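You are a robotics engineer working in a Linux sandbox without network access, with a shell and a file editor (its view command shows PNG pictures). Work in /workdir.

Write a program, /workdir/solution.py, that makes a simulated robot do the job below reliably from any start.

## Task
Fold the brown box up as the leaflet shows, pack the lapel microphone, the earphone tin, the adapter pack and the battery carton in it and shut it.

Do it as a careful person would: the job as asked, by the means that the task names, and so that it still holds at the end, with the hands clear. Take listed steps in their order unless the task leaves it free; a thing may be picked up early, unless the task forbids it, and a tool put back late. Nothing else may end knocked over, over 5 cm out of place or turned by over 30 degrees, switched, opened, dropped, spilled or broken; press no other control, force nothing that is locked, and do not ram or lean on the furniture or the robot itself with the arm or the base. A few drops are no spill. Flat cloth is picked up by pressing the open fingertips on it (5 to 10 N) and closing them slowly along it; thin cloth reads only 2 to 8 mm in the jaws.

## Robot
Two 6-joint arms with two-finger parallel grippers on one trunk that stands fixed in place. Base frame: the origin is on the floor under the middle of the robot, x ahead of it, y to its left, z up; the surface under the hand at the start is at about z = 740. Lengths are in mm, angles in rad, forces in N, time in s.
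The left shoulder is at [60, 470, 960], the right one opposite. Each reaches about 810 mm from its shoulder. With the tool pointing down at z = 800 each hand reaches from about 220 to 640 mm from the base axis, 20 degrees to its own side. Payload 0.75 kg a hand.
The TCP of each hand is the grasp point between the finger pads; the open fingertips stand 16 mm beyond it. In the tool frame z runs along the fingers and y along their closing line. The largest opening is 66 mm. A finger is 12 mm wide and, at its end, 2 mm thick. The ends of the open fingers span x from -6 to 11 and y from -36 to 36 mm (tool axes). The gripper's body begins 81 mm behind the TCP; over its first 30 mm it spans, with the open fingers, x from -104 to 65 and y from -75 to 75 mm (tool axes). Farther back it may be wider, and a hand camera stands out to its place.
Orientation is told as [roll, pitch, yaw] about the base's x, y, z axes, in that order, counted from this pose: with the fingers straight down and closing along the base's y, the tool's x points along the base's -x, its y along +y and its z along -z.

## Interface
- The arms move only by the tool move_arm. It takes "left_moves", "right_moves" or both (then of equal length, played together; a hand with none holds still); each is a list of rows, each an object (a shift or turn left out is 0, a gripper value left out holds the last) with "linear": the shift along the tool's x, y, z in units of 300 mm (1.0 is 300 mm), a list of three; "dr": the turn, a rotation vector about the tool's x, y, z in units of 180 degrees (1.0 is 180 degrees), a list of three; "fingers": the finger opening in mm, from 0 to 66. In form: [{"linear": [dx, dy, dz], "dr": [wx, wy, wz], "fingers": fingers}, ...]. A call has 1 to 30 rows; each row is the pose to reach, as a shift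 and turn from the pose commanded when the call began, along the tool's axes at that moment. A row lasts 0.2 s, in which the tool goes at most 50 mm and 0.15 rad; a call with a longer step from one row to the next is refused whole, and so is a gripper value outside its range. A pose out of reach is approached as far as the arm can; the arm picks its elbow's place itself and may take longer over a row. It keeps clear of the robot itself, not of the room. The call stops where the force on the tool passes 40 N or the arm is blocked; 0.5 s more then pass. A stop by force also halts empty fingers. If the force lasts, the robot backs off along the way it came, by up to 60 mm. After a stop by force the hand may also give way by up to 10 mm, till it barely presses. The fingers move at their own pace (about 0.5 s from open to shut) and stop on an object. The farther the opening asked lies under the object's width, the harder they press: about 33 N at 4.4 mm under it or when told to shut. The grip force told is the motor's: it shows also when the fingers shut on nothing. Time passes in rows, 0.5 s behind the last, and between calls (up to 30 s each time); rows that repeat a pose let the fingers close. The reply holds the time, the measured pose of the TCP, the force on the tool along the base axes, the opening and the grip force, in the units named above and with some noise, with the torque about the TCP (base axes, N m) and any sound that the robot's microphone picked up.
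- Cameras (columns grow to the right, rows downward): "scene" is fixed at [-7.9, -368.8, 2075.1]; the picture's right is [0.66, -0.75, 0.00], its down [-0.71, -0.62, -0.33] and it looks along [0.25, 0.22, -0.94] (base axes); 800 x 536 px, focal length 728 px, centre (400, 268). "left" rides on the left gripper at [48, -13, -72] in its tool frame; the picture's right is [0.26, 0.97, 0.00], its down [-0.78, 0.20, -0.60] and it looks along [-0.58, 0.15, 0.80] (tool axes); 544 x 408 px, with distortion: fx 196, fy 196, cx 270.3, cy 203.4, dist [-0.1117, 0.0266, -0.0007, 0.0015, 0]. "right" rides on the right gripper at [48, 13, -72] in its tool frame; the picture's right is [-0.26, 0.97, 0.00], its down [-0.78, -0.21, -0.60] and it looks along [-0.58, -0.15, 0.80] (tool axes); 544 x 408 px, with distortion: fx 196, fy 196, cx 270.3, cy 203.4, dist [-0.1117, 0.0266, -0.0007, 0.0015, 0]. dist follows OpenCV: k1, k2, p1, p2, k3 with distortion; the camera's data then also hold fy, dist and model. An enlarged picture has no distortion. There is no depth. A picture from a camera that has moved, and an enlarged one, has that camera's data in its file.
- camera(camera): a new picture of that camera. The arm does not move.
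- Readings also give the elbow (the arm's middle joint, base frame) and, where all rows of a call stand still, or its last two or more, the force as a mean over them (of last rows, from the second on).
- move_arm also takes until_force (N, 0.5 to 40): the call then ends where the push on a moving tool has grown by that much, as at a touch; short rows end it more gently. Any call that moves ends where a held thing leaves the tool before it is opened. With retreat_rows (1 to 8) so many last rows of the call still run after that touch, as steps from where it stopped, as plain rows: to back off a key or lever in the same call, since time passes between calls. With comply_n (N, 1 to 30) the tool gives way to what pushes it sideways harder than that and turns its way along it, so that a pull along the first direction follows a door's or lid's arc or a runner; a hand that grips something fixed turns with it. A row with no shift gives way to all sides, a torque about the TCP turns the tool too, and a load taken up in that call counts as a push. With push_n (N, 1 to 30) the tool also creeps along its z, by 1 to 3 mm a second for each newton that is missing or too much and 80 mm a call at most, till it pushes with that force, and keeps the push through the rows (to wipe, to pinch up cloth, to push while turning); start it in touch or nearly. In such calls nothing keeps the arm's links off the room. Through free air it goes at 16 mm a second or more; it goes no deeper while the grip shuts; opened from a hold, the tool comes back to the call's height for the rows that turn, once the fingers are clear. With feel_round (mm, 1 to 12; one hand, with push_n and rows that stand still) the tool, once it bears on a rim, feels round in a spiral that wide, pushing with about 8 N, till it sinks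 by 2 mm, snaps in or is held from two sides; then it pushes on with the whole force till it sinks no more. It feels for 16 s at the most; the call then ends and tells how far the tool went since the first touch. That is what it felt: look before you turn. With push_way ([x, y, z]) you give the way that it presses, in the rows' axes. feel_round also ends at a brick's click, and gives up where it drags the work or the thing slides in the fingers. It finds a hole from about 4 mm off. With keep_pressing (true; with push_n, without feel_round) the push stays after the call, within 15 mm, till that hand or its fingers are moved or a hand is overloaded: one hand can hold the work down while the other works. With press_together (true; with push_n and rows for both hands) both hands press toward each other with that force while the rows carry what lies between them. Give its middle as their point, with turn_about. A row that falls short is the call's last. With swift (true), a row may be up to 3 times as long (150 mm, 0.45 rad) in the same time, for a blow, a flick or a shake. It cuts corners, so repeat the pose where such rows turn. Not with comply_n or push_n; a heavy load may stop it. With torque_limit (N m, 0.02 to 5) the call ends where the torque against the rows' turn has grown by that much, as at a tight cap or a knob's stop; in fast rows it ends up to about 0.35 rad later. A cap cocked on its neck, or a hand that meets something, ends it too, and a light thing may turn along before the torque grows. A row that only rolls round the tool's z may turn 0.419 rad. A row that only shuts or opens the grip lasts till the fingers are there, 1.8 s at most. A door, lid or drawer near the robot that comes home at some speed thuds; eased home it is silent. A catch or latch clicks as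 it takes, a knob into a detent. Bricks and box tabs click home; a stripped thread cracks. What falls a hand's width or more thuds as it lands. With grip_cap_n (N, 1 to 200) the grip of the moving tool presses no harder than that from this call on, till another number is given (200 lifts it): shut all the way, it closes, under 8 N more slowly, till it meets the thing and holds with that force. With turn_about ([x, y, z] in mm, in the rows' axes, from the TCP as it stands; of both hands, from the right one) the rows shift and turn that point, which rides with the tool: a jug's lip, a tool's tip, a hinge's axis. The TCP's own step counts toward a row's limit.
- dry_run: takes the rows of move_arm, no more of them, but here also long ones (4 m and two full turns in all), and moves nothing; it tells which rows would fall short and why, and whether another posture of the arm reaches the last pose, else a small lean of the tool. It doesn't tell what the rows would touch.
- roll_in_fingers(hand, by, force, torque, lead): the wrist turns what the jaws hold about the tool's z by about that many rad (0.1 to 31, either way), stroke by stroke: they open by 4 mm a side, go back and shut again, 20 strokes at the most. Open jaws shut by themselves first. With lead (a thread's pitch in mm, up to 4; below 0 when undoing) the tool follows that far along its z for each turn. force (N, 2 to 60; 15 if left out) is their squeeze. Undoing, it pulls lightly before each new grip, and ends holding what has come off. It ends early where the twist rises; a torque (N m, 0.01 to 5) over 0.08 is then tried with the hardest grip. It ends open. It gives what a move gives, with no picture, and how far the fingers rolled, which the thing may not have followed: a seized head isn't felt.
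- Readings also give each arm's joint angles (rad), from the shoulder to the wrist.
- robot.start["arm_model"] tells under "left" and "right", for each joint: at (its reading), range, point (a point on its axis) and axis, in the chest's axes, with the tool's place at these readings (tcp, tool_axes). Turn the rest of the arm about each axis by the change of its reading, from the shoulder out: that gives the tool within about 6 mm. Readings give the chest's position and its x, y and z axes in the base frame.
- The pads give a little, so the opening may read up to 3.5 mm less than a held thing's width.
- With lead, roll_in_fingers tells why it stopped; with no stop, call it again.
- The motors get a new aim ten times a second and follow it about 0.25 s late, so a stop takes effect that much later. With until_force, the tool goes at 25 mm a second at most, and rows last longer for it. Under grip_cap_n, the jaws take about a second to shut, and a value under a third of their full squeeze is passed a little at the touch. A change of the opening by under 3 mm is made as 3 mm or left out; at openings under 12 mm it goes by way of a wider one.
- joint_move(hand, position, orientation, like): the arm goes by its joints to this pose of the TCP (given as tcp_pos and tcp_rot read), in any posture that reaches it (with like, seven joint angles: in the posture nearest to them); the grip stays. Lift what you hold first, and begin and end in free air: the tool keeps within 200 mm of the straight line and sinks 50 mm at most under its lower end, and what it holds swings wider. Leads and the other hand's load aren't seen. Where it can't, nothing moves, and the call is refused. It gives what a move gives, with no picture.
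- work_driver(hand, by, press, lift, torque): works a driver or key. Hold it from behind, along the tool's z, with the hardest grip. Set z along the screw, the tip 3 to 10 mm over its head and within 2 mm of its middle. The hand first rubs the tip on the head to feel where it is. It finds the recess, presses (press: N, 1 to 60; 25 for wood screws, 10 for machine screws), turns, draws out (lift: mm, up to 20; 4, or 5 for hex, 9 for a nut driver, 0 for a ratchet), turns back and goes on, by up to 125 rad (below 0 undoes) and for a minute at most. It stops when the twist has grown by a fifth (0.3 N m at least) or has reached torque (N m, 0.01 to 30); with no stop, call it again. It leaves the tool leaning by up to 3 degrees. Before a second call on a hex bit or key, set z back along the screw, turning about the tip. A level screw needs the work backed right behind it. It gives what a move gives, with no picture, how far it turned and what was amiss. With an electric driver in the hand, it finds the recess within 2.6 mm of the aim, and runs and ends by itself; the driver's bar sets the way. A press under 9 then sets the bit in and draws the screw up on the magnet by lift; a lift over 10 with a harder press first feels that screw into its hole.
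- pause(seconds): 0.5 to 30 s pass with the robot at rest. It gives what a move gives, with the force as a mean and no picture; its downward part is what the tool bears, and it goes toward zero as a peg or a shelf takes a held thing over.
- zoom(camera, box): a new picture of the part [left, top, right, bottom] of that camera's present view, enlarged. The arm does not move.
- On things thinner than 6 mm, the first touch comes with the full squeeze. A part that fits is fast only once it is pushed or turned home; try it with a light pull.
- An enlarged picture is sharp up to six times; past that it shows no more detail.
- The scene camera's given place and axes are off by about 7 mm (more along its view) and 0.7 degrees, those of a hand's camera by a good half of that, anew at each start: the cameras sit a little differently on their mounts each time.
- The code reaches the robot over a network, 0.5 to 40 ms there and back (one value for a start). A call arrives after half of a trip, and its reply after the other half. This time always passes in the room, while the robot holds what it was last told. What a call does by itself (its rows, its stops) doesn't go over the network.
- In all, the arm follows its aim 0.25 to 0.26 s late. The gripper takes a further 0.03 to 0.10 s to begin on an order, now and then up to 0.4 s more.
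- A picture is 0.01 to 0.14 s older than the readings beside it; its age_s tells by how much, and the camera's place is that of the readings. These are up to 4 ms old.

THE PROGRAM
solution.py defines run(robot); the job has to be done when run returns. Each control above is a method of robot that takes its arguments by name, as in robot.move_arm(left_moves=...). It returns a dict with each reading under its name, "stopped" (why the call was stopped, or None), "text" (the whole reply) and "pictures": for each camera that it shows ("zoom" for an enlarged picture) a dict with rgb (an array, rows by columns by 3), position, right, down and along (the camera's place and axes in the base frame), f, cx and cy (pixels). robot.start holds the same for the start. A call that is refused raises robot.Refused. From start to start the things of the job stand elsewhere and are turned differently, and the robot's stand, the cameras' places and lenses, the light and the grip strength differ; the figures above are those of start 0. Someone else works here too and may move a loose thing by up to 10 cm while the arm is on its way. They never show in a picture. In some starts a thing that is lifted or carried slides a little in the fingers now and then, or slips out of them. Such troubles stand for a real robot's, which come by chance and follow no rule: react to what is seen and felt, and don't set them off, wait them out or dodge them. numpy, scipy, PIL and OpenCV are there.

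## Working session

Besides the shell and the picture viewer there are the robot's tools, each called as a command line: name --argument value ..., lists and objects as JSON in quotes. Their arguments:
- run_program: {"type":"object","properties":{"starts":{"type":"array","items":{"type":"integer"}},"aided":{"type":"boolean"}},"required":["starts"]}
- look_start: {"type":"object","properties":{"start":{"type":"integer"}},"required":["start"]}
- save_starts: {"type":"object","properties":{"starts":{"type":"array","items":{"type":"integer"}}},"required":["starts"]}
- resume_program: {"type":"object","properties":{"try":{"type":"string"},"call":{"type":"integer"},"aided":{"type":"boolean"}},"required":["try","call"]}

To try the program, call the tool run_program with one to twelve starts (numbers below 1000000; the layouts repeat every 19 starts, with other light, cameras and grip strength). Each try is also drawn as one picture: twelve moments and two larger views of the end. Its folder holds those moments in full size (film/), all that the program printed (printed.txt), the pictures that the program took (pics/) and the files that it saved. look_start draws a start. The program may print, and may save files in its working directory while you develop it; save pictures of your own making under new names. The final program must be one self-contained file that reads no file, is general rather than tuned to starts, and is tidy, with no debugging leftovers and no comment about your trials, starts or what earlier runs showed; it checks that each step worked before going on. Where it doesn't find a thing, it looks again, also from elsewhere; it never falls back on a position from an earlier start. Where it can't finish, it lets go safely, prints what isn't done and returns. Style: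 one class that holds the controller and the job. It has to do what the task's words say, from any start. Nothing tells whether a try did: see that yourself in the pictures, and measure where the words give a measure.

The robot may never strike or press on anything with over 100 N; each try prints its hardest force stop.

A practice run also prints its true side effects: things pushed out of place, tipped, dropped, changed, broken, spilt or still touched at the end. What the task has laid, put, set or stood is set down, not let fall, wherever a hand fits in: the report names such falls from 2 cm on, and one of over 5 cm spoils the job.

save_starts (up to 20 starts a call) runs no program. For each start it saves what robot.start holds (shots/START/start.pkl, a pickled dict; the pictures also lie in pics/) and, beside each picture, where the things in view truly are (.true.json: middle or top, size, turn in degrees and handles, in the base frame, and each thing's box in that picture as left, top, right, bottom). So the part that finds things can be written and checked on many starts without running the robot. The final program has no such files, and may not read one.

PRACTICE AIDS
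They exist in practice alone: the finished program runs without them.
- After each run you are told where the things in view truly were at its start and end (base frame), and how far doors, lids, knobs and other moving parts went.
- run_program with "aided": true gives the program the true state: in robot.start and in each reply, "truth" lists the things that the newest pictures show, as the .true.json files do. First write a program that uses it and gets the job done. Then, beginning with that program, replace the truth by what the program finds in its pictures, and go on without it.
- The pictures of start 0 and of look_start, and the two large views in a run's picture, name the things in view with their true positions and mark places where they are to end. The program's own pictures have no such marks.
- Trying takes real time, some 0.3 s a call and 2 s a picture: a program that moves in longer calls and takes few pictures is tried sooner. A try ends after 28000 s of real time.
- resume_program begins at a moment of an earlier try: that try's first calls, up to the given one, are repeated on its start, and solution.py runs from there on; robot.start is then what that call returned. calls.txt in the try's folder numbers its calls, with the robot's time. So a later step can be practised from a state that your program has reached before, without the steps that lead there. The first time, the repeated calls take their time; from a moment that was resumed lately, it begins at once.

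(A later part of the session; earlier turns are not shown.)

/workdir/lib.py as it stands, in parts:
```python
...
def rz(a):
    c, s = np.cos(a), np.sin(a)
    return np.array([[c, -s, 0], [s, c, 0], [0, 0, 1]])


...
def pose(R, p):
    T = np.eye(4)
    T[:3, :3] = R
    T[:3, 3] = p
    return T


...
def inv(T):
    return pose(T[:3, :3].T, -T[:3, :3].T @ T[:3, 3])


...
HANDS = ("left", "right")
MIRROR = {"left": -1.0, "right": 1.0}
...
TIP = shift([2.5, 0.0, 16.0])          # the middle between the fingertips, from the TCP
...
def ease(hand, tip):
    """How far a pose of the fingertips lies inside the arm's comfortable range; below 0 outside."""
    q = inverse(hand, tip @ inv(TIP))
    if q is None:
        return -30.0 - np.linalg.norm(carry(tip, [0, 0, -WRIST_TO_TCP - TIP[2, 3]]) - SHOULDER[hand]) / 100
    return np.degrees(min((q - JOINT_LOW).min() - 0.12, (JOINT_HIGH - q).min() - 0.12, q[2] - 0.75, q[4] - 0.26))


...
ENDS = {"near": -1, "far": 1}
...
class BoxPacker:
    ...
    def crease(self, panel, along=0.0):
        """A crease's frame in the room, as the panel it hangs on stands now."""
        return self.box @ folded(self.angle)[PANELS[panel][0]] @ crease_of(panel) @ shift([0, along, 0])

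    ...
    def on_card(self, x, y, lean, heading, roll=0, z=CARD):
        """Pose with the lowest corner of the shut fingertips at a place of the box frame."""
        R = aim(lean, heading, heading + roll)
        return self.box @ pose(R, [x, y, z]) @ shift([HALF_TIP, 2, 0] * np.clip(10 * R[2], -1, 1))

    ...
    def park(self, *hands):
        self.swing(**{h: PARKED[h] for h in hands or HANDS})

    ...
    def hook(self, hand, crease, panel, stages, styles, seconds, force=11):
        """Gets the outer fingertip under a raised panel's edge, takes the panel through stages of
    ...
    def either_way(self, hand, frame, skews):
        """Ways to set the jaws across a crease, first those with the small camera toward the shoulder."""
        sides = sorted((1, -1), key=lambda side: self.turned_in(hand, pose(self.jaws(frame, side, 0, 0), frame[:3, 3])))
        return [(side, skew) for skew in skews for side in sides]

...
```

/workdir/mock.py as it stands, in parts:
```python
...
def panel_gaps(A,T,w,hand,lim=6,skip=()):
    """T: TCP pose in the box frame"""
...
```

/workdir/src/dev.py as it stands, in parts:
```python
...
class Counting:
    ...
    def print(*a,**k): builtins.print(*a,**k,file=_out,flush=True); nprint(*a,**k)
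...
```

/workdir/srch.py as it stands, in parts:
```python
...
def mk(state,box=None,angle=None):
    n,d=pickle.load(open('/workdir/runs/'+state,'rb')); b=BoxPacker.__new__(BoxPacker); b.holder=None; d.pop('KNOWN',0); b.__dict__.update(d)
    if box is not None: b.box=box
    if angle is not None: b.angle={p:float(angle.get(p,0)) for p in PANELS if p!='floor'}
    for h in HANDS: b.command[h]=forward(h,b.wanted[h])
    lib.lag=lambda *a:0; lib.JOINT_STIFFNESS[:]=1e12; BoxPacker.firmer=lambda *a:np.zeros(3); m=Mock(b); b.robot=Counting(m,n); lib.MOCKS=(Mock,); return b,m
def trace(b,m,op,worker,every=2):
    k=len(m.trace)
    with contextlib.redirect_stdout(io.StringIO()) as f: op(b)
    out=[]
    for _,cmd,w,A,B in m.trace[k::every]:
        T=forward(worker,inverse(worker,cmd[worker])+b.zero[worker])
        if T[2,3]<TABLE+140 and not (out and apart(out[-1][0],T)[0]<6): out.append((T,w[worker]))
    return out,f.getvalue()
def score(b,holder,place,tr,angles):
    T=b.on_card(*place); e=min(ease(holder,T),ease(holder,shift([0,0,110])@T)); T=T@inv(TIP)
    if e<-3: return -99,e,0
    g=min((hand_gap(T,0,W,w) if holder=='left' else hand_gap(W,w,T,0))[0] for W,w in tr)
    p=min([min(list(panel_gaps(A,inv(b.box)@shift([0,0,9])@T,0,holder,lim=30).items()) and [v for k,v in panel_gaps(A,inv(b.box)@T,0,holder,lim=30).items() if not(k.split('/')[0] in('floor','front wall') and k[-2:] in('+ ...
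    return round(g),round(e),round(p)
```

```bash
cd /workdir; cat > an12.py <<'EOF'
from srch import *
import sys
A={'near side':90,'far side':90,'front wall':90,'wall top':80,'inner wall':99,'near front ear':90,'far front ear':90,'near back ear':87,'far back ear':87}
def fold(b,hand,panel,along,styles,upto=152):
    start=20; b.angle[panel]=start
    stages = [{panel: a} for a in (start, start + 10, *np.arange(upto, start + 18, -16)[::-1])]
    b.hook(hand, b.crease(panel, along), panel, stages, styles, 8, 22); b.angle[panel]=0
for panel,hand,ys in (('far wing','left',(205,245,282)),('near wing','left',(282,)),('near wing','right',(200,))):
  s=ENDS[panel.split()[0]]; holder=[h for h in HANDS if h!=hand][0]
  for y in ys:
    b,m=mk('037_start14/state_296.pkl',pose(rz(0),[430,-60,740]),A); b.park(); c=b.crease(panel,(y-227)*s)
    styles=[(side,tilt,skew) for tilt in (-24,-18,-12) for side,skew in b.either_way(hand,c,[k*s*MIRROR[hand] for k in (10,20,30,40)])]
    try: tr,txt=trace(b,m,lambda b:fold(b,hand,panel,(y-227)*s,styles),hand,3)
    except GiveUp as e: print(panel,hand,y,e); continue
    tr=tr[::2]; res=[]
    for x in (0,-40*s,-75*s):
     for yy in ((160,185,210) if holder=='right' else (220,260,300)):
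      for lean,head in (((38,82),(44,75),(46,65)) if holder=='right' else ((10,-60),(25,-90),(25,-120))):
       for roll in (0,180,90,-90):
        if ease(holder,b.on_card(x,yy,lean,head,roll))<-2: continue
        g,e,p=score(b,holder,(x,yy,lean,head,roll),tr,[A])
        T=inv(b.box)@b.on_card(x,yy,lean,head,roll)@inv(TIP); p=min([v for k,v in panel_gaps(A,T,0,holder,lim=30).items() if k.split('/')[0] not in('lid','back wall','near wing','far wing','flap') or k[-1]!='1'] or [30])
        if g>5 and p>4: res.append((abs(yy-y),-min(g,20),(x,yy,lean,head,roll),g,e,p))
    print(panel,hand,y,txt.strip(),[r[2:] for r in sorted(res)[:7]])
EOF
time python3 an12.py
```

```text
far wing left 205 easiest left (1, -18, -40.0) 1.6 [((-75, 210, 38, 82, 0), 45, 0, 9.3), ((-75, 210, 44, 75, 0), 50, 3, 10.3), ((-40, 210, 44, 75, 0), 32, -1, 4.5), ((-40, 210, 46, 65, 0), 38, 0, 9.6), ((-40, 185, 38, 82, 180), 33, 1, 6.8), ((0, 185, 44, 75, 180), 20, -1, 5.1), ((-40, 160, 38, 82, 180), 44, 6, 7.0)]
far wing left 245 easiest left (1, -24, -40.0) 0.3 [((-75, 210, 38, 82, 0), 58, 0, 9.3), ((-75, 210, 44, 75, 0), 67, 3, 10.3), ((-40, 210, 44, 75, 0), 45, -1, 4.5), ((-40, 210, 46, 65, 0), 50, 0, 9.6), ((-40, 185, 38, 82, 180), 51, 1, 6.8), ((0, 185, 44, 75, 180), 48, -1, 5.1), ((-40, 160, 38, 82, 180), 69, 6, 7.0)]
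far wing left 282 easiest left (1, -24, -30.0) 0.8 [((-75, 210, 38, 82, 0), 75, 0, 9.3), ((-75, 210, 44, 75, 0), 82, 3, 10.3), ((-40, 210, 44, 75, 0), 61, -1, 4.5), ((-40, 210, 46, 65, 0), 62, 0, 9.6), ((-40, 185, 38, 82, 180), 77, 1, 6.8), ((0, 185, 44, 75, 180), 74, -1, 5.1), ((-40, 160, 38, 82, 180), 97, 6, 7.0)]
near wing left 282 easiest left (1, -24, 40.0) 12.1 [((0, 185, 44, 75, 180), 73, -1, 5.1), ((0, 160, 38, 82, -90), 92, 0, 8.4), ((0, 160, 38, 82, 0), 81, 0, 8.3), ((0, 160, 38, 82, 90), 91, 1, 8.4), ((0, 160, 38, 82, 180), 92, 0, 12.7), ((0, 160, 44, 75, 180), 93, 4, 7.8)]
near wing right 200 easiest right (1, -24, -30.0) 0.3 [((40, 220, 25, -90, 180), 21, 21, 30), ((75, 220, 25, -120, -90), 27, -1, 30), ((75, 220, 25, -120, 0), 24, 9, 30), ((75, 220, 25, -120, 90), 29, 8, 30), ((75, 220, 25, -120, 180), 41, 8, 30), ((75, 220, 25, -90, 0), 26, 16, 30), ((75, 220, 25, -90, 90), 26, 16, 30)]
real	0m8.802s
user	0m8.625s
sys	0m0.165s
```

```bash
cd /workdir && ls && wc -l src/*.py && cat src/a_geom.py src/b_blank.py
```

```text
__pycache__
an1.py
an10.py
an11.py
an12.py
an2.py
an3.py
an4.py
an5.py
an6.py
an7.py
an8.py
an9.py
e1.py
e10.py
e11.py
e12.py
e13.py
e2.py
e3.py
e4.py
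e5.py
e6.py
e7.py
e8.py
e9.py
last.sh
lib.py
lib0.py
mk.sh
mock.py
notes.sh
pics
rect.py
runs
sheet.py
shots
solution.py
src
srch.py
start0
t1.py
tmp
vis0.py
  170 src/a_geom.py
  189 src/b_blank.py
  261 src/c_core.py
  349 src/d_fold.py
   84 src/dev.py
 1053 total
import re

import cv2
import numpy as np
from scipy.interpolate import interp1d
from scipy.ndimage import gaussian_filter, map_coordinates
from scipy.optimize import least_squares
from scipy.spatial.transform import Rotation

# ---------------------------------------------------------------- rigid motions

DOWN = np.diag([-1.0, 1.0, -1.0])


def rx(a):
    c, s = np.cos(a), np.sin(a)
    return np.array([[1, 0, 0], [0, c, -s], [0, s, c]])


def ry(a):
    c, s = np.cos(a), np.sin(a)
    return np.array([[c, 0, s], [0, 1, 0], [-s, 0, c]])


def rz(a):
    c, s = np.cos(a), np.sin(a)
    return np.array([[c, -s, 0], [s, c, 0], [0, 0, 1]])


def rotvec(R):
    return Rotation.from_matrix(R).as_rotvec()


def rotmat(w):
    return cv2.Rodrigues(np.asarray(w, float))[0]


def pose(R, p):
    T = np.eye(4)
    T[:3, :3] = R
    T[:3, 3] = p
    return T


def shift(p):
    return pose(np.eye(3), p)


def inv(T):
    return pose(T[:3, :3].T, -T[:3, :3].T @ T[:3, 3])


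def carry(T, points):
    return np.asarray(points, float) @ T[:3, :3].T + T[:3, 3]


def unit(v):
    v = np.asarray(v, float)
    return v / np.linalg.norm(v)


def blend(A, B, f):
    turn = rotvec(A[:3, :3].T @ B[:3, :3])
    return pose(A[:3, :3] @ rotmat(f * turn), A[:3, 3] + f * (B[:3, 3] - A[:3, 3]))


def apart(A, B):
    """Distance in mm and angle in rad between two poses."""
    return np.linalg.norm(A[:3, 3] - B[:3, 3]), np.linalg.norm(rotvec(A[:3, :3].T @ B[:3, :3]))


def nudged(T, x):
    """T shifted by x[:3] and turned by x[3:], a turn counting as mm at a lever of 200 mm."""
    return pose(rotmat(x[3:6] / 200) @ T[:3, :3], T[:3, 3] + x[:3])


def spread(values, along):
    """Values in between those of a list, at fractional indices."""
    return interp1d(np.arange(len(values)), np.asarray(values, float), axis=0)(along)


def yaw_of(T):
    return np.arctan2(T[1, 0], T[0, 0])


# ---------------------------------------------------------------- the arms

HANDS = ("left", "right")
MIRROR = {"left": -1.0, "right": 1.0}
SHOULDER = {"left": np.array([60.0, 470.0, 960.0]), "right": np.array([60.0, -470.0, 960.0])}
UPPER_ARM, FOREARM, WRIST_TO_TCP = np.array([60.0, 0.0, 300.0]), 300.0, 199.7
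JOINT_LOW = np.array([-3.05, -1.81, 0.04, -3.05, -1.83, -3.05])
JOINT_HIGH = np.array([3.05, 1.22, 3.10, 3.05, 2.19, 3.05])
TIP = shift([2.5, 0.0, 16.0])          # the middle between the fingertips, from the TCP
HALF_TIP = 5.7                         # half a fingertip's width
FINGER_RAKE = 6.0                      # degrees that a finger's inner face leans back
FINGER = np.array([[x * (HALF_TIP + 0.3 * s), y, -s] for s in np.arange(0, 60, 0.5)      # its edges, from its tip
                   for x in (-1, 1) for y in (0.105 * s, 2 + 0.443 * s)])


def links(hand, q):
    """Pose of the TCP, and a point on each joint's axis with that axis."""
    s, shoulder = MIRROR[hand], SHOULDER[hand]
    R1 = rz(s * q[0])
    elbow = shoulder + R1 @ ry(q[1]) @ UPPER_ARM
    R3 = R1 @ ry(q[1] + q[2])
    wrist = elbow + FOREARM * R3[:, 2]
    R4 = R3 @ rz(s * q[3])
    R6 = R4 @ ry(q[4]) @ rz(s * q[5])
    points = np.array([shoulder, shoulder, elbow, wrist, wrist, wrist])
    axes = np.array([[0, 0, s], R1[:, 1], R1[:, 1], s * R3[:, 2], R4[:, 1], s * R6[:, 2]])
    return pose(R6, wrist + WRIST_TO_TCP * R6[:, 2]), points, axes


def forward(hand, q):
    return links(hand, q)[0]


def inverse(hand, T):
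    """Joint angles for a pose of the TCP (elbow up, wrist unflipped), or None out of reach."""
    s = MIRROR[hand]
    w = T[:3, 3] - WRIST_TO_TCP * T[:3, 2] - SHOULDER[hand]
    upper, crook = np.linalg.norm(UPPER_ARM), np.arctan2(UPPER_ARM[0], UPPER_ARM[2])
    c = (w @ w - upper ** 2 - FOREARM ** 2) / (2 * upper * FOREARM)
    if abs(c) > 1:
        return None
    bend, q1 = np.arccos(c), np.arctan2(w[1], w[0])
    lean = np.arctan2(np.hypot(w[0], w[1]), w[2]) - np.arctan2(FOREARM * np.sin(bend), upper + FOREARM * c)
    M = (rz(q1) @ ry(lean + bend)).T @ T[:3, :3]
    return np.array([s * q1, lean - crook, bend + crook, s * np.arctan2(M[1, 2], M[0, 2]),
                     np.arccos(np.clip(M[2, 2], -1, 1)), s * np.arctan2(M[2, 1], -M[2, 0])])


def jacobian(hand, q):
    """How the fingertips' middle shifts (mm) with each joint (rad)."""
    T, points, axes = links(hand, q)
    return np.cross(axes, (T @ TIP)[:3, 3] - points).T


def lag(hand, q, way):
    """By how much the joints stay behind their aim, from friction (`way` says where each last
    turned, from -1 to 1) and from the arm's weight."""
    reach = np.linalg.norm((links(hand, q)[1][3] - SHOULDER[hand])[:2]) / 500
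    friction = np.array([0.12, 0.2 + 0.66 * reach, 0.4, 0.15, 0.18, 0.17])
    return np.radians(way * friction - [0, 1.05 * reach - 0.55, 0, -0.35 * MIRROR[hand], 0.2, 0])


def ease(hand, tip):
    """How far a pose of the fingertips lies inside the arm's comfortable range; below 0 outside."""
    q = inverse(hand, tip @ inv(TIP))
    if q is None:
        return -30.0 - np.linalg.norm(carry(tip, [0, 0, -WRIST_TO_TCP - TIP[2, 3]]) - SHOULDER[hand]) / 100
    return np.degrees(min((q - JOINT_LOW).min() - 0.12, (JOINT_HIGH - q).min() - 0.12, q[2] - 0.75, q[4] - 0.26))


def aim(lean, heading, roll):
    """Tool axes: the fingers point `lean` degrees off straight down, toward `heading` (degrees
    from +x); with roll 0 they close along y and with roll 90 along x, before the lean."""
    h = np.radians(heading)
    return rotmat(np.radians(lean) * np.array([np.sin(h), -np.cos(h), 0])) @ rz(np.radians(roll)) @ DOWN


def hold(lean_x, lean_y, roll):
    """Tool axes: upright and rolled, then with the fingers leant toward +x and +y (degrees)."""
    z = unit([np.tan(np.radians(lean_x)), np.tan(np.radians(lean_y)), -1])
    level = rz(np.radians(roll))[:, 0]
    y = unit(np.cross(level, z))
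    return np.column_stack([np.cross(y, z), y, z])


# ---------------------------------------------------------------- the blank
# Box frame: origin on the table under the middle of the floor panel, x across the blank and away
# from the robot, y along it toward the lid, z up.

TABLE = 740.0
CARD = 2.8
HALF_OUTLINE = [(76, 355.5), (87.7, 314.8), (93, 314.8), (93, 308), (133.3, 292.2), (133.3, 192.4),
                (122.5, 171.6), (109, 155.3), (99.5, 149.5), (93, 147.6), (93, 141.7), (97, 141.7), (97, 89),
                (100, 89), (100, 145.2), (134.4, 145.2), (143.8, 126), (143.8, 88.8), (145.6, 88.8),
                (145.6, -88.6), (143.8, -88.6), (143.8, -127.2), (134, -147.2), (100, -147.2), (100, -141),
                (94.2, -141), (90.8, -193.3), (70, -193.3), (69, -196.3), (37.5, -196.3), (36.5, -193.3)]
OUTLINE = np.array(HALF_OUTLINE + [(-x, y) for x, y in HALF_OUTLINE[::-1]])


def mirrored(half):
    return half + [(-x, y) for x, y in half[::-1]]


# Each panel: the panel it hangs on, a point of its crease, the way from there to its free edge
# (degrees from +x) and its corners, all as they lie in the flat blank.
PANELS = {
    "floor": (None, (0, 0), 0, mirrored([(96.5, 91.6), (96.5, -91.6)])),
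    "front wall": ("floor", (0, -91.6), -90, mirrored([(98, -91.6), (98, -140.5)])),
    "wall top": ("front wall", (0, -140.5), -90, mirrored([(94.2, -140.5), (94, -147.4)])),
    "inner wall": ("wall top", (0, -147.4), -90, mirrored([(94, -147.4), (90.8, -193.3)])),
    "back wall": ("floor", (0, 91.6), 90, mirrored([(97, 140.5), (97, 91.6)])),
    "lid": ("back wall", (0, 140.5), 90, mirrored([(92.5, 314), (92.5, 140.5)])),
    "flap": ("lid", (0, 314), 90, mirrored([(76, 355.5), (88, 314)])),
}
ENDS = {"near": -1, "far": 1}
for end, s in ENDS.items():
    for name, parent, crease, way, corners in [
            ("side", "floor", (96.5, 0), 90 - 90 * s, [(145.6, 88.6), (145.6, -88.6), (96.5, -88.6), (96.5, 88.6)]),
            ("front ear", end + " side", (122, -88.3), -90, [(143.8, -88.3), (143.8, -127.2), (134, -147.2), (100, -147.2), (100, -88.3)]),
            ("back ear", end + " side", (122, 88.3), 90, [(134.4, 145.2), (143.8, 126), (143.8, 88.3), (100, 88.3), (100, 145.2)]),
            ("wing", "lid", (92, 227), 90 - 90 * s, [(133.3, 292.2), (133.3, 192.4), (122.5, 171.6), (109, 155.3), (99.5, 149.5), (92, 147.6), (92, 308.4)])]:
        PANELS[f"{end} {name}"] = (parent, (s * crease[0], crease[1]), way, [(s * x, y) for x, y in corners[::s]])


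def crease_of(panel):
    """A crease's frame in the flat blank: x toward the free edge, y along the crease, z up."""
    _, point, way, _ = PANELS[panel]
    return pose(rz(np.radians(way)), [*point, CARD / 2])


def width_of(panel):
    """From a panel's crease to its free edge."""
    return carry(inv(crease_of(panel)), [(x, y, 0) for x, y in PANELS[panel][3]])[:, 0].max()


def folded(angles):
    """For each panel, the motion from the flat blank to where these fold angles (degrees) put it."""
    motions = {"floor": np.eye(4)}
    for panel, (parent, *_) in PANELS.items():
        if parent:
            crease = crease_of(panel)
            motions[panel] = motions[parent] @ crease @ pose(ry(-np.radians(angles[panel])), 0) @ inv(crease)
    return motions


def outline_samples(step=5.0):
    """Points along the flat blank's rim (box frame) with their outward normals."""
    points, normals = [], []
    for a, b in zip(OUTLINE, np.roll(OUTLINE, -1, 0)):
        length = np.linalg.norm(b - a)
        in_slit = a[0] == b[0] and 96 < abs(a[0]) < 101
        if length > 10 and not in_slit:
            t = (b - a) / length
            for f in np.linspace(3, length - 3, max(int(length / step), 2)):
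                points.append([*(a + t * f), 0.0])
                normals.append([-t[1], t[0], 0.0])
    return np.array(points), np.array(normals)


# ---------------------------------------------------------------- pictures


def camera_pose(picture):
    u, _, vt = np.linalg.svd(np.column_stack([picture["right"], picture["down"], picture["along"]]))
    return pose(u @ vt, picture["position"])


def project(picture, camera, points):
    d = (points - camera[:3, 3]) @ camera[:3, :3]
    z = np.maximum(d[..., 2], 1e-3)
    x, y = d[..., 0] / z, d[..., 1] / z
    if "dist" in picture:
        k1, k2, p1, p2, k3 = picture["dist"]
        r = np.minimum(x * x + y * y, 9)
        g = 1 + r * (k1 + r * (k2 + r * k3))
        x, y = x * g + 2 * p1 * x * y + p2 * (r + 2 * x * x), y * g + p1 * (r + 2 * y * y) + 2 * p2 * x * y
    return np.stack([picture["cx"] + picture["f"] * x, picture["cy"] + picture.get("fy", picture["f"]) * y], -1)


def sample(image, pixels):
    return map_coordinates(image, [pixels[..., 1] - 0.5, pixels[..., 0] - 0.5], order=1, mode="nearest")


def from_above(picture, camera, frame, xs, ys):
    """The picture laid on the xy plane of `frame`: row i is xs[i], column j is ys[j]."""
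    x, y = np.meshgrid(xs, ys, indexing="ij")
    px = project(picture, camera, carry(frame, np.stack([x, y, 0 * x], -1))).astype(np.float32) - 0.5
    return cv2.remap(picture["rgb"], px[..., 0], px[..., 1], cv2.INTER_LINEAR)


def warmth(rgb):
    """Red against blue, whatever the brightness: about 0.3 on the card and 0 on the table."""
    a = rgb.astype(np.float32)
    return (a[..., 0] - a[..., 2]) / (a[..., 0] + a[..., 2] + 25)


def search_blank(picture, camera):
    """Coarse pose of the flat blank on the table, and how well it matches (1 is perfect)."""
    cell = 4.0
    xs, ys = np.arange(-100, 1100, cell), np.arange(-700, 800, cell)
    top = from_above(picture, camera, shift([0, 0, TABLE + CARD]), xs, ys)
    warm = warmth(top)
    lit = top.mean(2) > 45
    warm -= np.median(warm[lit & (abs(xs - 500) < 250)[:, None] & (abs(ys) < 450)[None]].clip(max=0.12))
    score = (np.clip((warm - 0.09) / 0.04, -1, 1) * np.where(lit, 1, 0.3)).astype(np.float32)
    best, mid = (-np.inf,), 100
    for yaw in np.radians(np.arange(-50, 51, 2)):
        shape = np.zeros((2 * mid + 1, 2 * mid + 1), np.uint8)
        cv2.fillPoly(shape, [np.round((OUTLINE @ rz(yaw)[:2, :2].T)[:, ::-1] / cell + mid).astype(np.int32)], 1)
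        ring = cv2.dilate(shape, np.ones((9, 9), np.uint8)) - shape
        match = cv2.matchTemplate(score, (shape / shape.sum() - ring / ring.sum()).astype(np.float32), cv2.TM_CCORR)
        i, j = np.unravel_index(match.argmax(), match.shape)
        best = max(best, (match[i, j] / 2, yaw, xs[i + mid], ys[j + mid]))
    return pose(rz(best[1]), [best[2], best[3], TABLE]), best[0]


def fit_rim(picture, camera, reaches=(24, 16, 10, 6, 4, 3, 3)):
    """Refines a camera's pose in the box frame on the flat blank's rim. Gives the pose, its
    covariance and the number of rim points that agree, or None."""
    points, normals = outline_samples()
    rgb = picture["rgb"].astype(np.float32)
    brown, light = gaussian_filter(rgb[..., 0] - rgb[..., 2], 0.6), rgb.mean(2)
    height, width = light.shape
    x = np.zeros(6)
    for reach in reaches:
        T = nudged(camera, x)
        facing = ((T[:3, 3] - points) * normals).sum(1) > 0
        rim = points + np.outer(np.where(facing, 0, CARD), [0, 0, 1])
        px = project(picture, T, rim)
        along = project(picture, T, rim + np.cross(normals, [0, 0, 1])) - px
        n = np.c_[-along[:, 1], along[:, 0]] / (np.linalg.norm(along, axis=1)[:, None] + 1e-9)
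        n *= np.sign(((project(picture, T, rim + normals) - px) * n).sum(1))[:, None]
        steps = np.arange(-reach - 3, reach + 3.01, 0.5)
        line = px[:, None] + steps[None, :, None] * n[:, None]
        b, lum = sample(brown, line), sample(light, line)
        fall = (b[:, :-4] - b[:, 4:])[:, 4:-4]
        i, k = np.arange(len(px)), np.clip(fall.argmax(1), 1, fall.shape[1] - 2)
        before, peak, after = fall[i, k - 1], fall[i, k], fall[i, k + 1]
        offset = steps[k + 6] + 0.5 * np.clip(0.5 * (before - after) / np.minimum(before - 2 * peak + after, -1e-6), -1, 1)
        ok = (px > 4).all(1) & (px < [width - 4, height - 4]).all(1) & ((rim - T[:3, 3]) @ T[:3, 2] > 20)
        ok &= (peak > 8) & (lum[i, k + 12] > 0.55 * lum[i, k]) & (b[i, k + 12] < b[i, k] - 0.2 * lum[i, k])
        if ok.sum() < 30:
            return None
        seen = (px + offset[:, None] * n)[ok]
        fit = least_squares(lambda x: np.r_[((project(picture, nudged(camera, x), rim[ok]) - seen) * n[ok]).sum(1), 0.01 * x],
                            x, loss="cauchy", f_scale=max(reach / 8, 0.4))
        x = fit.x
    agree = int((abs(fit.fun[:-6]) < 0.8).sum())
    if agree < 0.75 * ok.sum():
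        return None
    return nudged(camera, x), 0.25 * np.linalg.inv(fit.jac.T @ fit.jac), agree


FINGER_ENDS = [np.array([[-2.8, s * 33.2, 16], [8.4, s * 33.2, 16], [8.4, s * 35, 16]]) for s in (1, -1)]


def fingertip_bounds(pictures, mount):
    """For each open fingertip in a hand camera's view: some directions, and how far it reaches along them."""
    light = np.sort([p["rgb"].mean(2) for p in pictures], axis=0)[-2].astype(np.float32)
    fine = cv2.resize(light, None, fx=4, fy=4, interpolation=cv2.INTER_CUBIC)
    rows, columns = np.indices(fine.shape)
    bounds = []
    for end in FINGER_ENDS:
        middle = end.mean(0)
        tip, root = project(pictures[0], mount, np.array([middle, middle * [1, 1.1, 0]]))
        near = np.hypot(columns / 4 - tip[0], rows / 4 - tip[1]) < 30
        dark = near & (fine < np.percentile(fine[near], [4, 80]).mean())
        _, labels, stats, _ = cv2.connectedComponentsWithStats(dark.astype(np.uint8))
        finger = labels == 1 + stats[1:, cv2.CC_STAT_AREA].argmax()
        ways = np.array([rz(a)[:2, :2] @ unit(tip - root) for a in np.radians([-50, -25, 0, 25, 50])])
        bounds.append((ways, ((np.c_[columns[finger], rows[finger]] + 0.5) / 4 @ ways.T).max(0)))
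    return bounds
```

```bash
cd /workdir && cat src/c_core.py
```

```text
# ---------------------------------------------------------------- the controller and the job

JOINT_STIFFNESS = np.array([90.0, 250.0, 230.0, 45.0, 140.0, 15.0]) * 1000      # N mm a rad
JOINT_ERROR = np.radians([1.2, 0.4, 0.5, 2.0, 1.5, 1.2])
MOUNT_ERROR = np.array([3.0, 3.0, 6.0, 2.5, 2.5, 2.5])
FRONT = ("front wall", "wall top", "inner wall")
ROLL = [(62, 55, 16), (72, 66, 18), (78, 78, 20), (82, 90, 30), (84, 90, 45), (86, 90, 60), (88, 90, 75)]
PARKED = {hand: pose(aim(0, 0, 0), [300, -520 * MIRROR[hand], 1000]) for hand in HANDS}


class GiveUp(Exception):
    """A step that can't be done."""


class BoxPacker:
    def __init__(self, robot):
        self.robot = robot
        self.reply = robot.start
        self.scene = {k: v for k, v in robot.start["pictures"]["scene"].items() if k != "rgb"}
        self.scene_camera = camera_pose(self.scene)
        self.command = {h: self.read_pose(h) for h in HANDS}
        self.wanted = {h: self.read_joints(h) for h in HANDS}
        self.trim = {h: np.zeros(3) for h in HANDS}
        self.way = {h: np.zeros(6) for h in HANDS}
        self.push = {h: np.zeros(3) for h in HANDS}
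        self.zero = {h: np.zeros(6) for h in HANDS}
        self.mount = {h: inv(self.read_pose(h)) @ camera_pose(robot.start["pictures"][h]) for h in HANDS}
        self.told_mount = dict(self.mount)
        self.holder = None
        self.carrying = False
        self.sounds = ""
        self.box = None
        self.angle = {panel: 0.0 for panel in PANELS if panel != "floor"}

    # -------- readings

    def take(self, reply):
        self.reply = reply
        self.sounds += str(reply.get("heard", ""))

    def read_pose(self, hand):
        roll, pitch, yaw = self.reply[hand + "_tcp_rot"]
        return pose(rz(yaw) @ ry(pitch) @ rx(roll) @ DOWN, self.reply[hand + "_tcp_pos"])

    def read_joints(self, hand):
        told = np.delete(self.reply[hand + "_joint angles"], 2)
        finer = inverse(hand, self.read_pose(hand))
        return finer if finer is not None and abs(finer - told).max() < 0.01 else told

    def tip(self, hand):
        """Where the fingertips truly are."""
        return forward(hand, self.read_joints(hand) + self.zero[hand]) @ TIP

    def target(self, hand):
        """Where the fingertips were last sent."""
        return forward(hand, self.wanted[hand] + self.zero[hand]) @ TIP

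    def joints_for(self, hand, tip):
        q = inverse(hand, tip @ inv(TIP))
        if q is None or (q - self.zero[hand] < JOINT_LOW).any() or (q - self.zero[hand] > JOINT_HIGH).any():
            raise GiveUp(f"the {hand} hand can't reach {tip[:3, 3].round()}")
        return q - self.zero[hand]

    # -------- moving

    def send(self, joints, fingers=None, push=None, **options):
        """Plays lists of joint angles. Each joint is led by its lag and by what it
        takes for the fingertips to push with the force given. Openings and forces are given for
        each row or once for all; a force given once is taken up evenly."""
        count = max(len(qs) for qs in joints.values())
        forces = {}
        for hand in joints:
            force = np.asarray((push or {}).get(hand, self.push[hand]), float)
            forces[hand] = force if force.ndim == 2 else np.linspace(self.push[hand], force, count + 1)[1:]
        if self.holder and self.holder not in joints:
            forces[self.holder] = [0, 0, self.push[self.holder][2]] - sum(forces.values()) * [1, 1, 0]
            joints = {**joints, self.holder: [self.wanted[self.holder]]}
        rows = [{} for _ in range(count)]
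        for hand, qs in joints.items():
            openings = np.broadcast_to((fingers or {}).get(hand), count)
            for row, q, force, opening in zip(rows, list(qs) + [qs[-1]] * count, forces[hand], openings):
                self.way[hand] = np.clip(self.way[hand] + (q - self.wanted[hand]) / np.radians(0.1), -1, 1)
                self.wanted[hand], self.push[hand] = q, force
                lead = lag(hand, q, self.way[hand]) + force @ jacobian(hand, q) / JOINT_STIFFNESS
                row[hand] = (shift(self.trim[hand]) @ forward(hand, q + lead), opening)
        return self.play(rows, options)

    def play(self, rows, options):
        """Plays rows that give a pose and an opening for each moving hand. Card that slides out of
        the jaws stops a call as a lost load does; the rows then go on."""
        while rows:
            steps, last = [], self.command
            for i, row in enumerate(rows):
                parts = int(max(max(np.divide(apart(last[h], T), (49, 0.145))) for h, (T, _) in row.items())) + 1
                steps += [(i + (k + 1) // parts, {h: (blend(last[h], T, (k + 1) / parts), opening) for h, (T, opening) in row.items()})
                          for k in range(parts)]
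                last = {h: T for h, (T, _) in row.items()}
            steps, call = steps[:20], {h + "_moves": [] for h in rows[0]}
            for _, row in steps:
                for hand, (T, opening) in row.items():
                    step = inv(self.command[hand]) @ T
                    call[hand + "_moves"].append({"linear": (step[:3, 3] / 300).tolist(), "dr": (rotvec(step[:3, :3]) / np.pi).tolist(),
                                                  **({} if opening is None else {"fingers": float(opening)})})
            self.take(self.robot.move_arm(**call, **options))
            stop = self.reply["stopped"] or ("out of reach" if "out of reach" in self.reply["text"] else "")
            if not stop:
                self.command = {**self.command, **{h: T for h, (T, _) in steps[-1][1].items()}}
                rows = rows[steps[-1][0]:]
                continue
            self.stop_note()
            self.command = {h: self.read_pose(h) for h in HANDS}
            if "left the tool" in stop and not self.carrying:
                rows = rows[steps[int(re.search(r"row (\d+)", stop).group(1)) - 1][0]:] or rows[-1:]
                continue
            for hand in set(HANDS) - {self.holder}:
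                self.wanted[hand] = self.read_joints(hand)
                self.push[hand], self.trim[hand], self.way[hand] = np.zeros(3), np.zeros(3), np.zeros(6)
            return False
        return True

    def swing(self, fingers=None, **tips):
        """Takes hands to poses by the shortest turn of their joints."""
        ends = {h: self.joints_for(h, T) for h, T in tips.items()}
        self.trim.update({h: np.zeros(3) for h in tips})
        count = max(int(max(abs(q - self.wanted[h]) / [0.07, 0.07, 0.09, 0.13, 0.13, 0.14])) + 1 for h, q in ends.items())
        return self.send({h: np.linspace(self.wanted[h], q, count + 1)[1:] for h, q in ends.items()}, fingers)

    def glide(self, speed=100.0, fingers=None, push=None, **paths):
        """Takes hands through poses along straight lines, at `speed` mm a second. Openings and
        forces may be given for each pose."""
        paths = {h: [self.target(h)] + (p if isinstance(p, list) else [p]) for h, p in paths.items()}
        joints, along = {h: [] for h in paths}, []
        for i in range(len(next(iter(paths.values()))) - 1):
            gaps = [apart(p[i], p[i + 1]) for p in paths.values()]
            count = int(max(max(mm, 120 * rad) for mm, rad in gaps) / (0.2 * speed)) + 1
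            along += [i + (k + 1) / count for k in range(count)]
            for h, p in paths.items():
                joints[h] += [self.joints_for(h, blend(p[i], p[i + 1], (k + 1) / count)) for k in range(count)]
        fingers = {h: spread([w[0], *w], along) if np.ndim(w) else w for h, w in (fingers or {}).items()}
        push = {h: spread([self.push[h], *f], along) if np.ndim(f) == 2 else f for h, f in (push or {}).items()}
        return self.send(joints, fingers, push)

    def lean_on(self, **forces):
        """Changes the force (N, base axes) with which hands push where they are."""
        return self.send({h: [self.wanted[h]] * 3 for h in forces}, push=forces)

    def settle(self, *hands, within=0.8, tries=4):
        """Corrects the command of hands in free air till they are where they were sent."""
        for _ in range(tries):
            off = [h for h in hands if apart(self.tip(h), self.target(h))[0] > within]
            if not off:
                return
            for h in off:
                miss = (self.target(h) - self.tip(h))[:3, 3]
                turn = self.joints_for(h, shift(miss) @ self.target(h)) - self.wanted[h]
                self.way[h] = np.clip(self.way[h] + turn / np.radians(0.1), -1, 1)
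                self.trim[h] = self.trim[h] + miss
            self.send({h: [self.wanted[h]] for h in off})

    def firmer(self, hand, limit):
        """The push, up to `limit` N, that would take a hand under a load to where it was sent."""
        J = jacobian(hand, self.wanted[hand])
        force = self.push[hand] + 0.9 * np.linalg.solve(J / JOINT_STIFFNESS @ J.T + 0.15 * np.eye(3), (self.target(hand) - self.tip(hand))[:3, 3])
        return force * limit / max(np.linalg.norm(force), limit)

    def follow(self, hand, poses, openings=None, limit=11.0):
        """Takes a hand through poses against a load, pushing harder where it falls behind."""
        for i, T in enumerate(poses):
            self.glide(40, openings and {hand: [openings[i]]}, {hand: self.firmer(hand, limit)}, **{hand: T})
            self.note(hand, f"f{i} {self.push[hand].round()}", self.frame)

    def insist(self, hand, limit=11.0, within=2.5, tries=3):
        """Pushes on till a hand under a load is where it was sent."""
        for _ in range(tries):
            if apart(self.tip(hand), self.target(hand))[0] > within:
                self.lean_on(**{hand: self.firmer(hand, limit)})
                self.note(hand, f"insist {self.push[hand].round()}", self.frame)

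    def grip(self, hand, opening, **options):
        self.send({hand: [self.wanted[hand]] * 3}, {hand: opening}, **options)
        return self.reply[hand + "_gripper_width"]

    # -------- looking

    def look(self, hand):
        """A hand camera's picture, and the joint angles it was taken at."""
        picture = self.robot.camera(camera=hand)["pictures"][hand]
        return picture, inverse(hand, camera_pose(picture) @ inv(self.told_mount[hand]))

    def look_down(self, centre, width):
        """The scene camera's view of `width` mm round a place."""
        x, y = project(self.scene, self.scene_camera, np.asarray(centre, float))
        half = min(width * self.scene["f"] / np.linalg.norm(centre - self.scene_camera[:3, 3]) / 2, 400)
        x, y = np.clip(x, half, 800 - half), np.clip(y, 0.67 * half, 536 - 0.67 * half)
        box = [float(v) for v in (x - half, y - 0.67 * half, x + half, y + 0.67 * half)]
        return self.robot.zoom(camera="scene", box=box)["pictures"]["zoom"]

    def find_blank(self):
        self.swing(fingers={h: 66 for h in HANDS}, **PARKED)
        picture = self.robot.camera(camera="scene")["pictures"]["scene"]
        self.box, match = search_blank(picture, self.scene_camera)
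        print("blank", self.box[:3, 3], np.degrees(yaw_of(self.box)), match)

    def calibrate(self):
        """Looks at the flat blank with all cameras and works out where it lies, where the cameras
        truly sit and by how much each joint's reading is off."""
        close = self.look_down(carry(self.box, [0, 80, 0]), 900)
        scene_fit = fit_rim(close, inv(self.box) @ self.scene_camera)
        views, bounds = [], {}
        spots = {"left": [(-90, 60, 110, 20, -40, -40), (-60, 170, 80, 5, -40, 35), (-40, 60, 120, 20, -80, -120),
                          (-80, 0, 70, 30, -30, -80), (-70, 230, 130, 15, -100, -60), (-110, 110, 130, 25, 0, 10)],
                 "right": [(-90, -70, 110, 20, 40, 40), (-70, -110, 80, 10, 40, -30), (-30, -90, 120, 20, 80, 120),
                           (-80, 0, 70, 35, 30, 80), (-60, -170, 130, 15, 90, 60), (-120, -60, 130, 25, 10, -10)]}
        for hand in HANDS:
            pictures = []
            for x, y, z, lean, heading, roll in spots[hand]:
                self.swing(**{hand: self.within_reach(hand, pose(aim(lean, heading, roll), carry(self.box, [x, y, z])))})
                picture, q = self.look(hand)
                pictures.append(picture)
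                fit = fit_rim(picture, inv(self.box) @ forward(hand, q) @ self.told_mount[hand])
                print(hand, None if fit is None else (fit[2], np.sqrt(fit[1].diagonal()).max().round(1)), end="; ")
                if fit is not None:
                    views.append((hand, q, fit[0], np.linalg.cholesky(np.linalg.inv(fit[1] + 0.3 * np.eye(6))).T))
            bounds[hand] = (pictures[0], fingertip_bounds(pictures, self.told_mount[hand]))
            self.swing(**{hand: PARKED[hand]})

        def unpack(x):
            box = pose(rz(x[2] / 200) @ self.box[:3, :3], self.box[:3, 3] + [x[0], x[1], 0])
            zero = {h: x[3 + 12 * i:9 + 12 * i] * JOINT_ERROR for i, h in enumerate(HANDS)}
            mount = {h: self.told_mount[h] @ nudged(np.eye(4), x[9 + 12 * i:15 + 12 * i] * MOUNT_ERROR)
                     for i, h in enumerate(HANDS)}
            return box, zero, mount

        def misses(x):
            box, zero, mount = unpack(x)
            out = [x[:3] / 20, x[3:]]
            for hand, q, seen, weight in views:
                T = inv(box) @ forward(hand, q + zero[hand]) @ mount[hand]
                out.append(weight @ np.r_[T[:3, 3] - seen[:3, 3], 200 * rotvec(T[:3, :3] @ seen[:3, :3].T)])
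            for hand, (picture, found) in bounds.items():
                for end, (ways, reach) in zip(FINGER_ENDS, found):
                    out.append((project(picture, mount[hand], end) @ ways.T).max(0) - reach)
            return np.concatenate(out)

        fit = least_squares(misses, np.zeros(27), loss="soft_l1", f_scale=2.0)
        self.box, self.zero, self.mount = unpack(fit.x)
        print("\ncal rms", fit.fun[27:-20].std().round(2), "fingers", fit.fun[-20:].round(1), "box", self.box[:3, 3], np.degrees(yaw_of(self.box)).round(2))
        print({h: np.degrees(z).round(1) for h, z in self.zero.items()}, (fit.x[9:15] * MOUNT_ERROR).round(1), (fit.x[21:27] * MOUNT_ERROR).round(1))
        if scene_fit is not None:
            self.scene_camera = self.box @ scene_fit[0]

    def within_reach(self, hand, tip):
        """The pose, leant away from the shoulder if it would else need a nearly straight arm."""
        out = tip[:3, 3] - SHOULDER[hand]
        more = rotmat(np.radians(1) * unit([out[1], -out[0], 0]))
        for _ in range(45):
            if np.linalg.norm(carry(tip, [0, 0, -WRIST_TO_TCP - TIP[2, 3]]) - SHOULDER[hand]) < 580:
                break
            tip = pose(more @ tip[:3, :3], tip[:3, 3])
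        return tip
```

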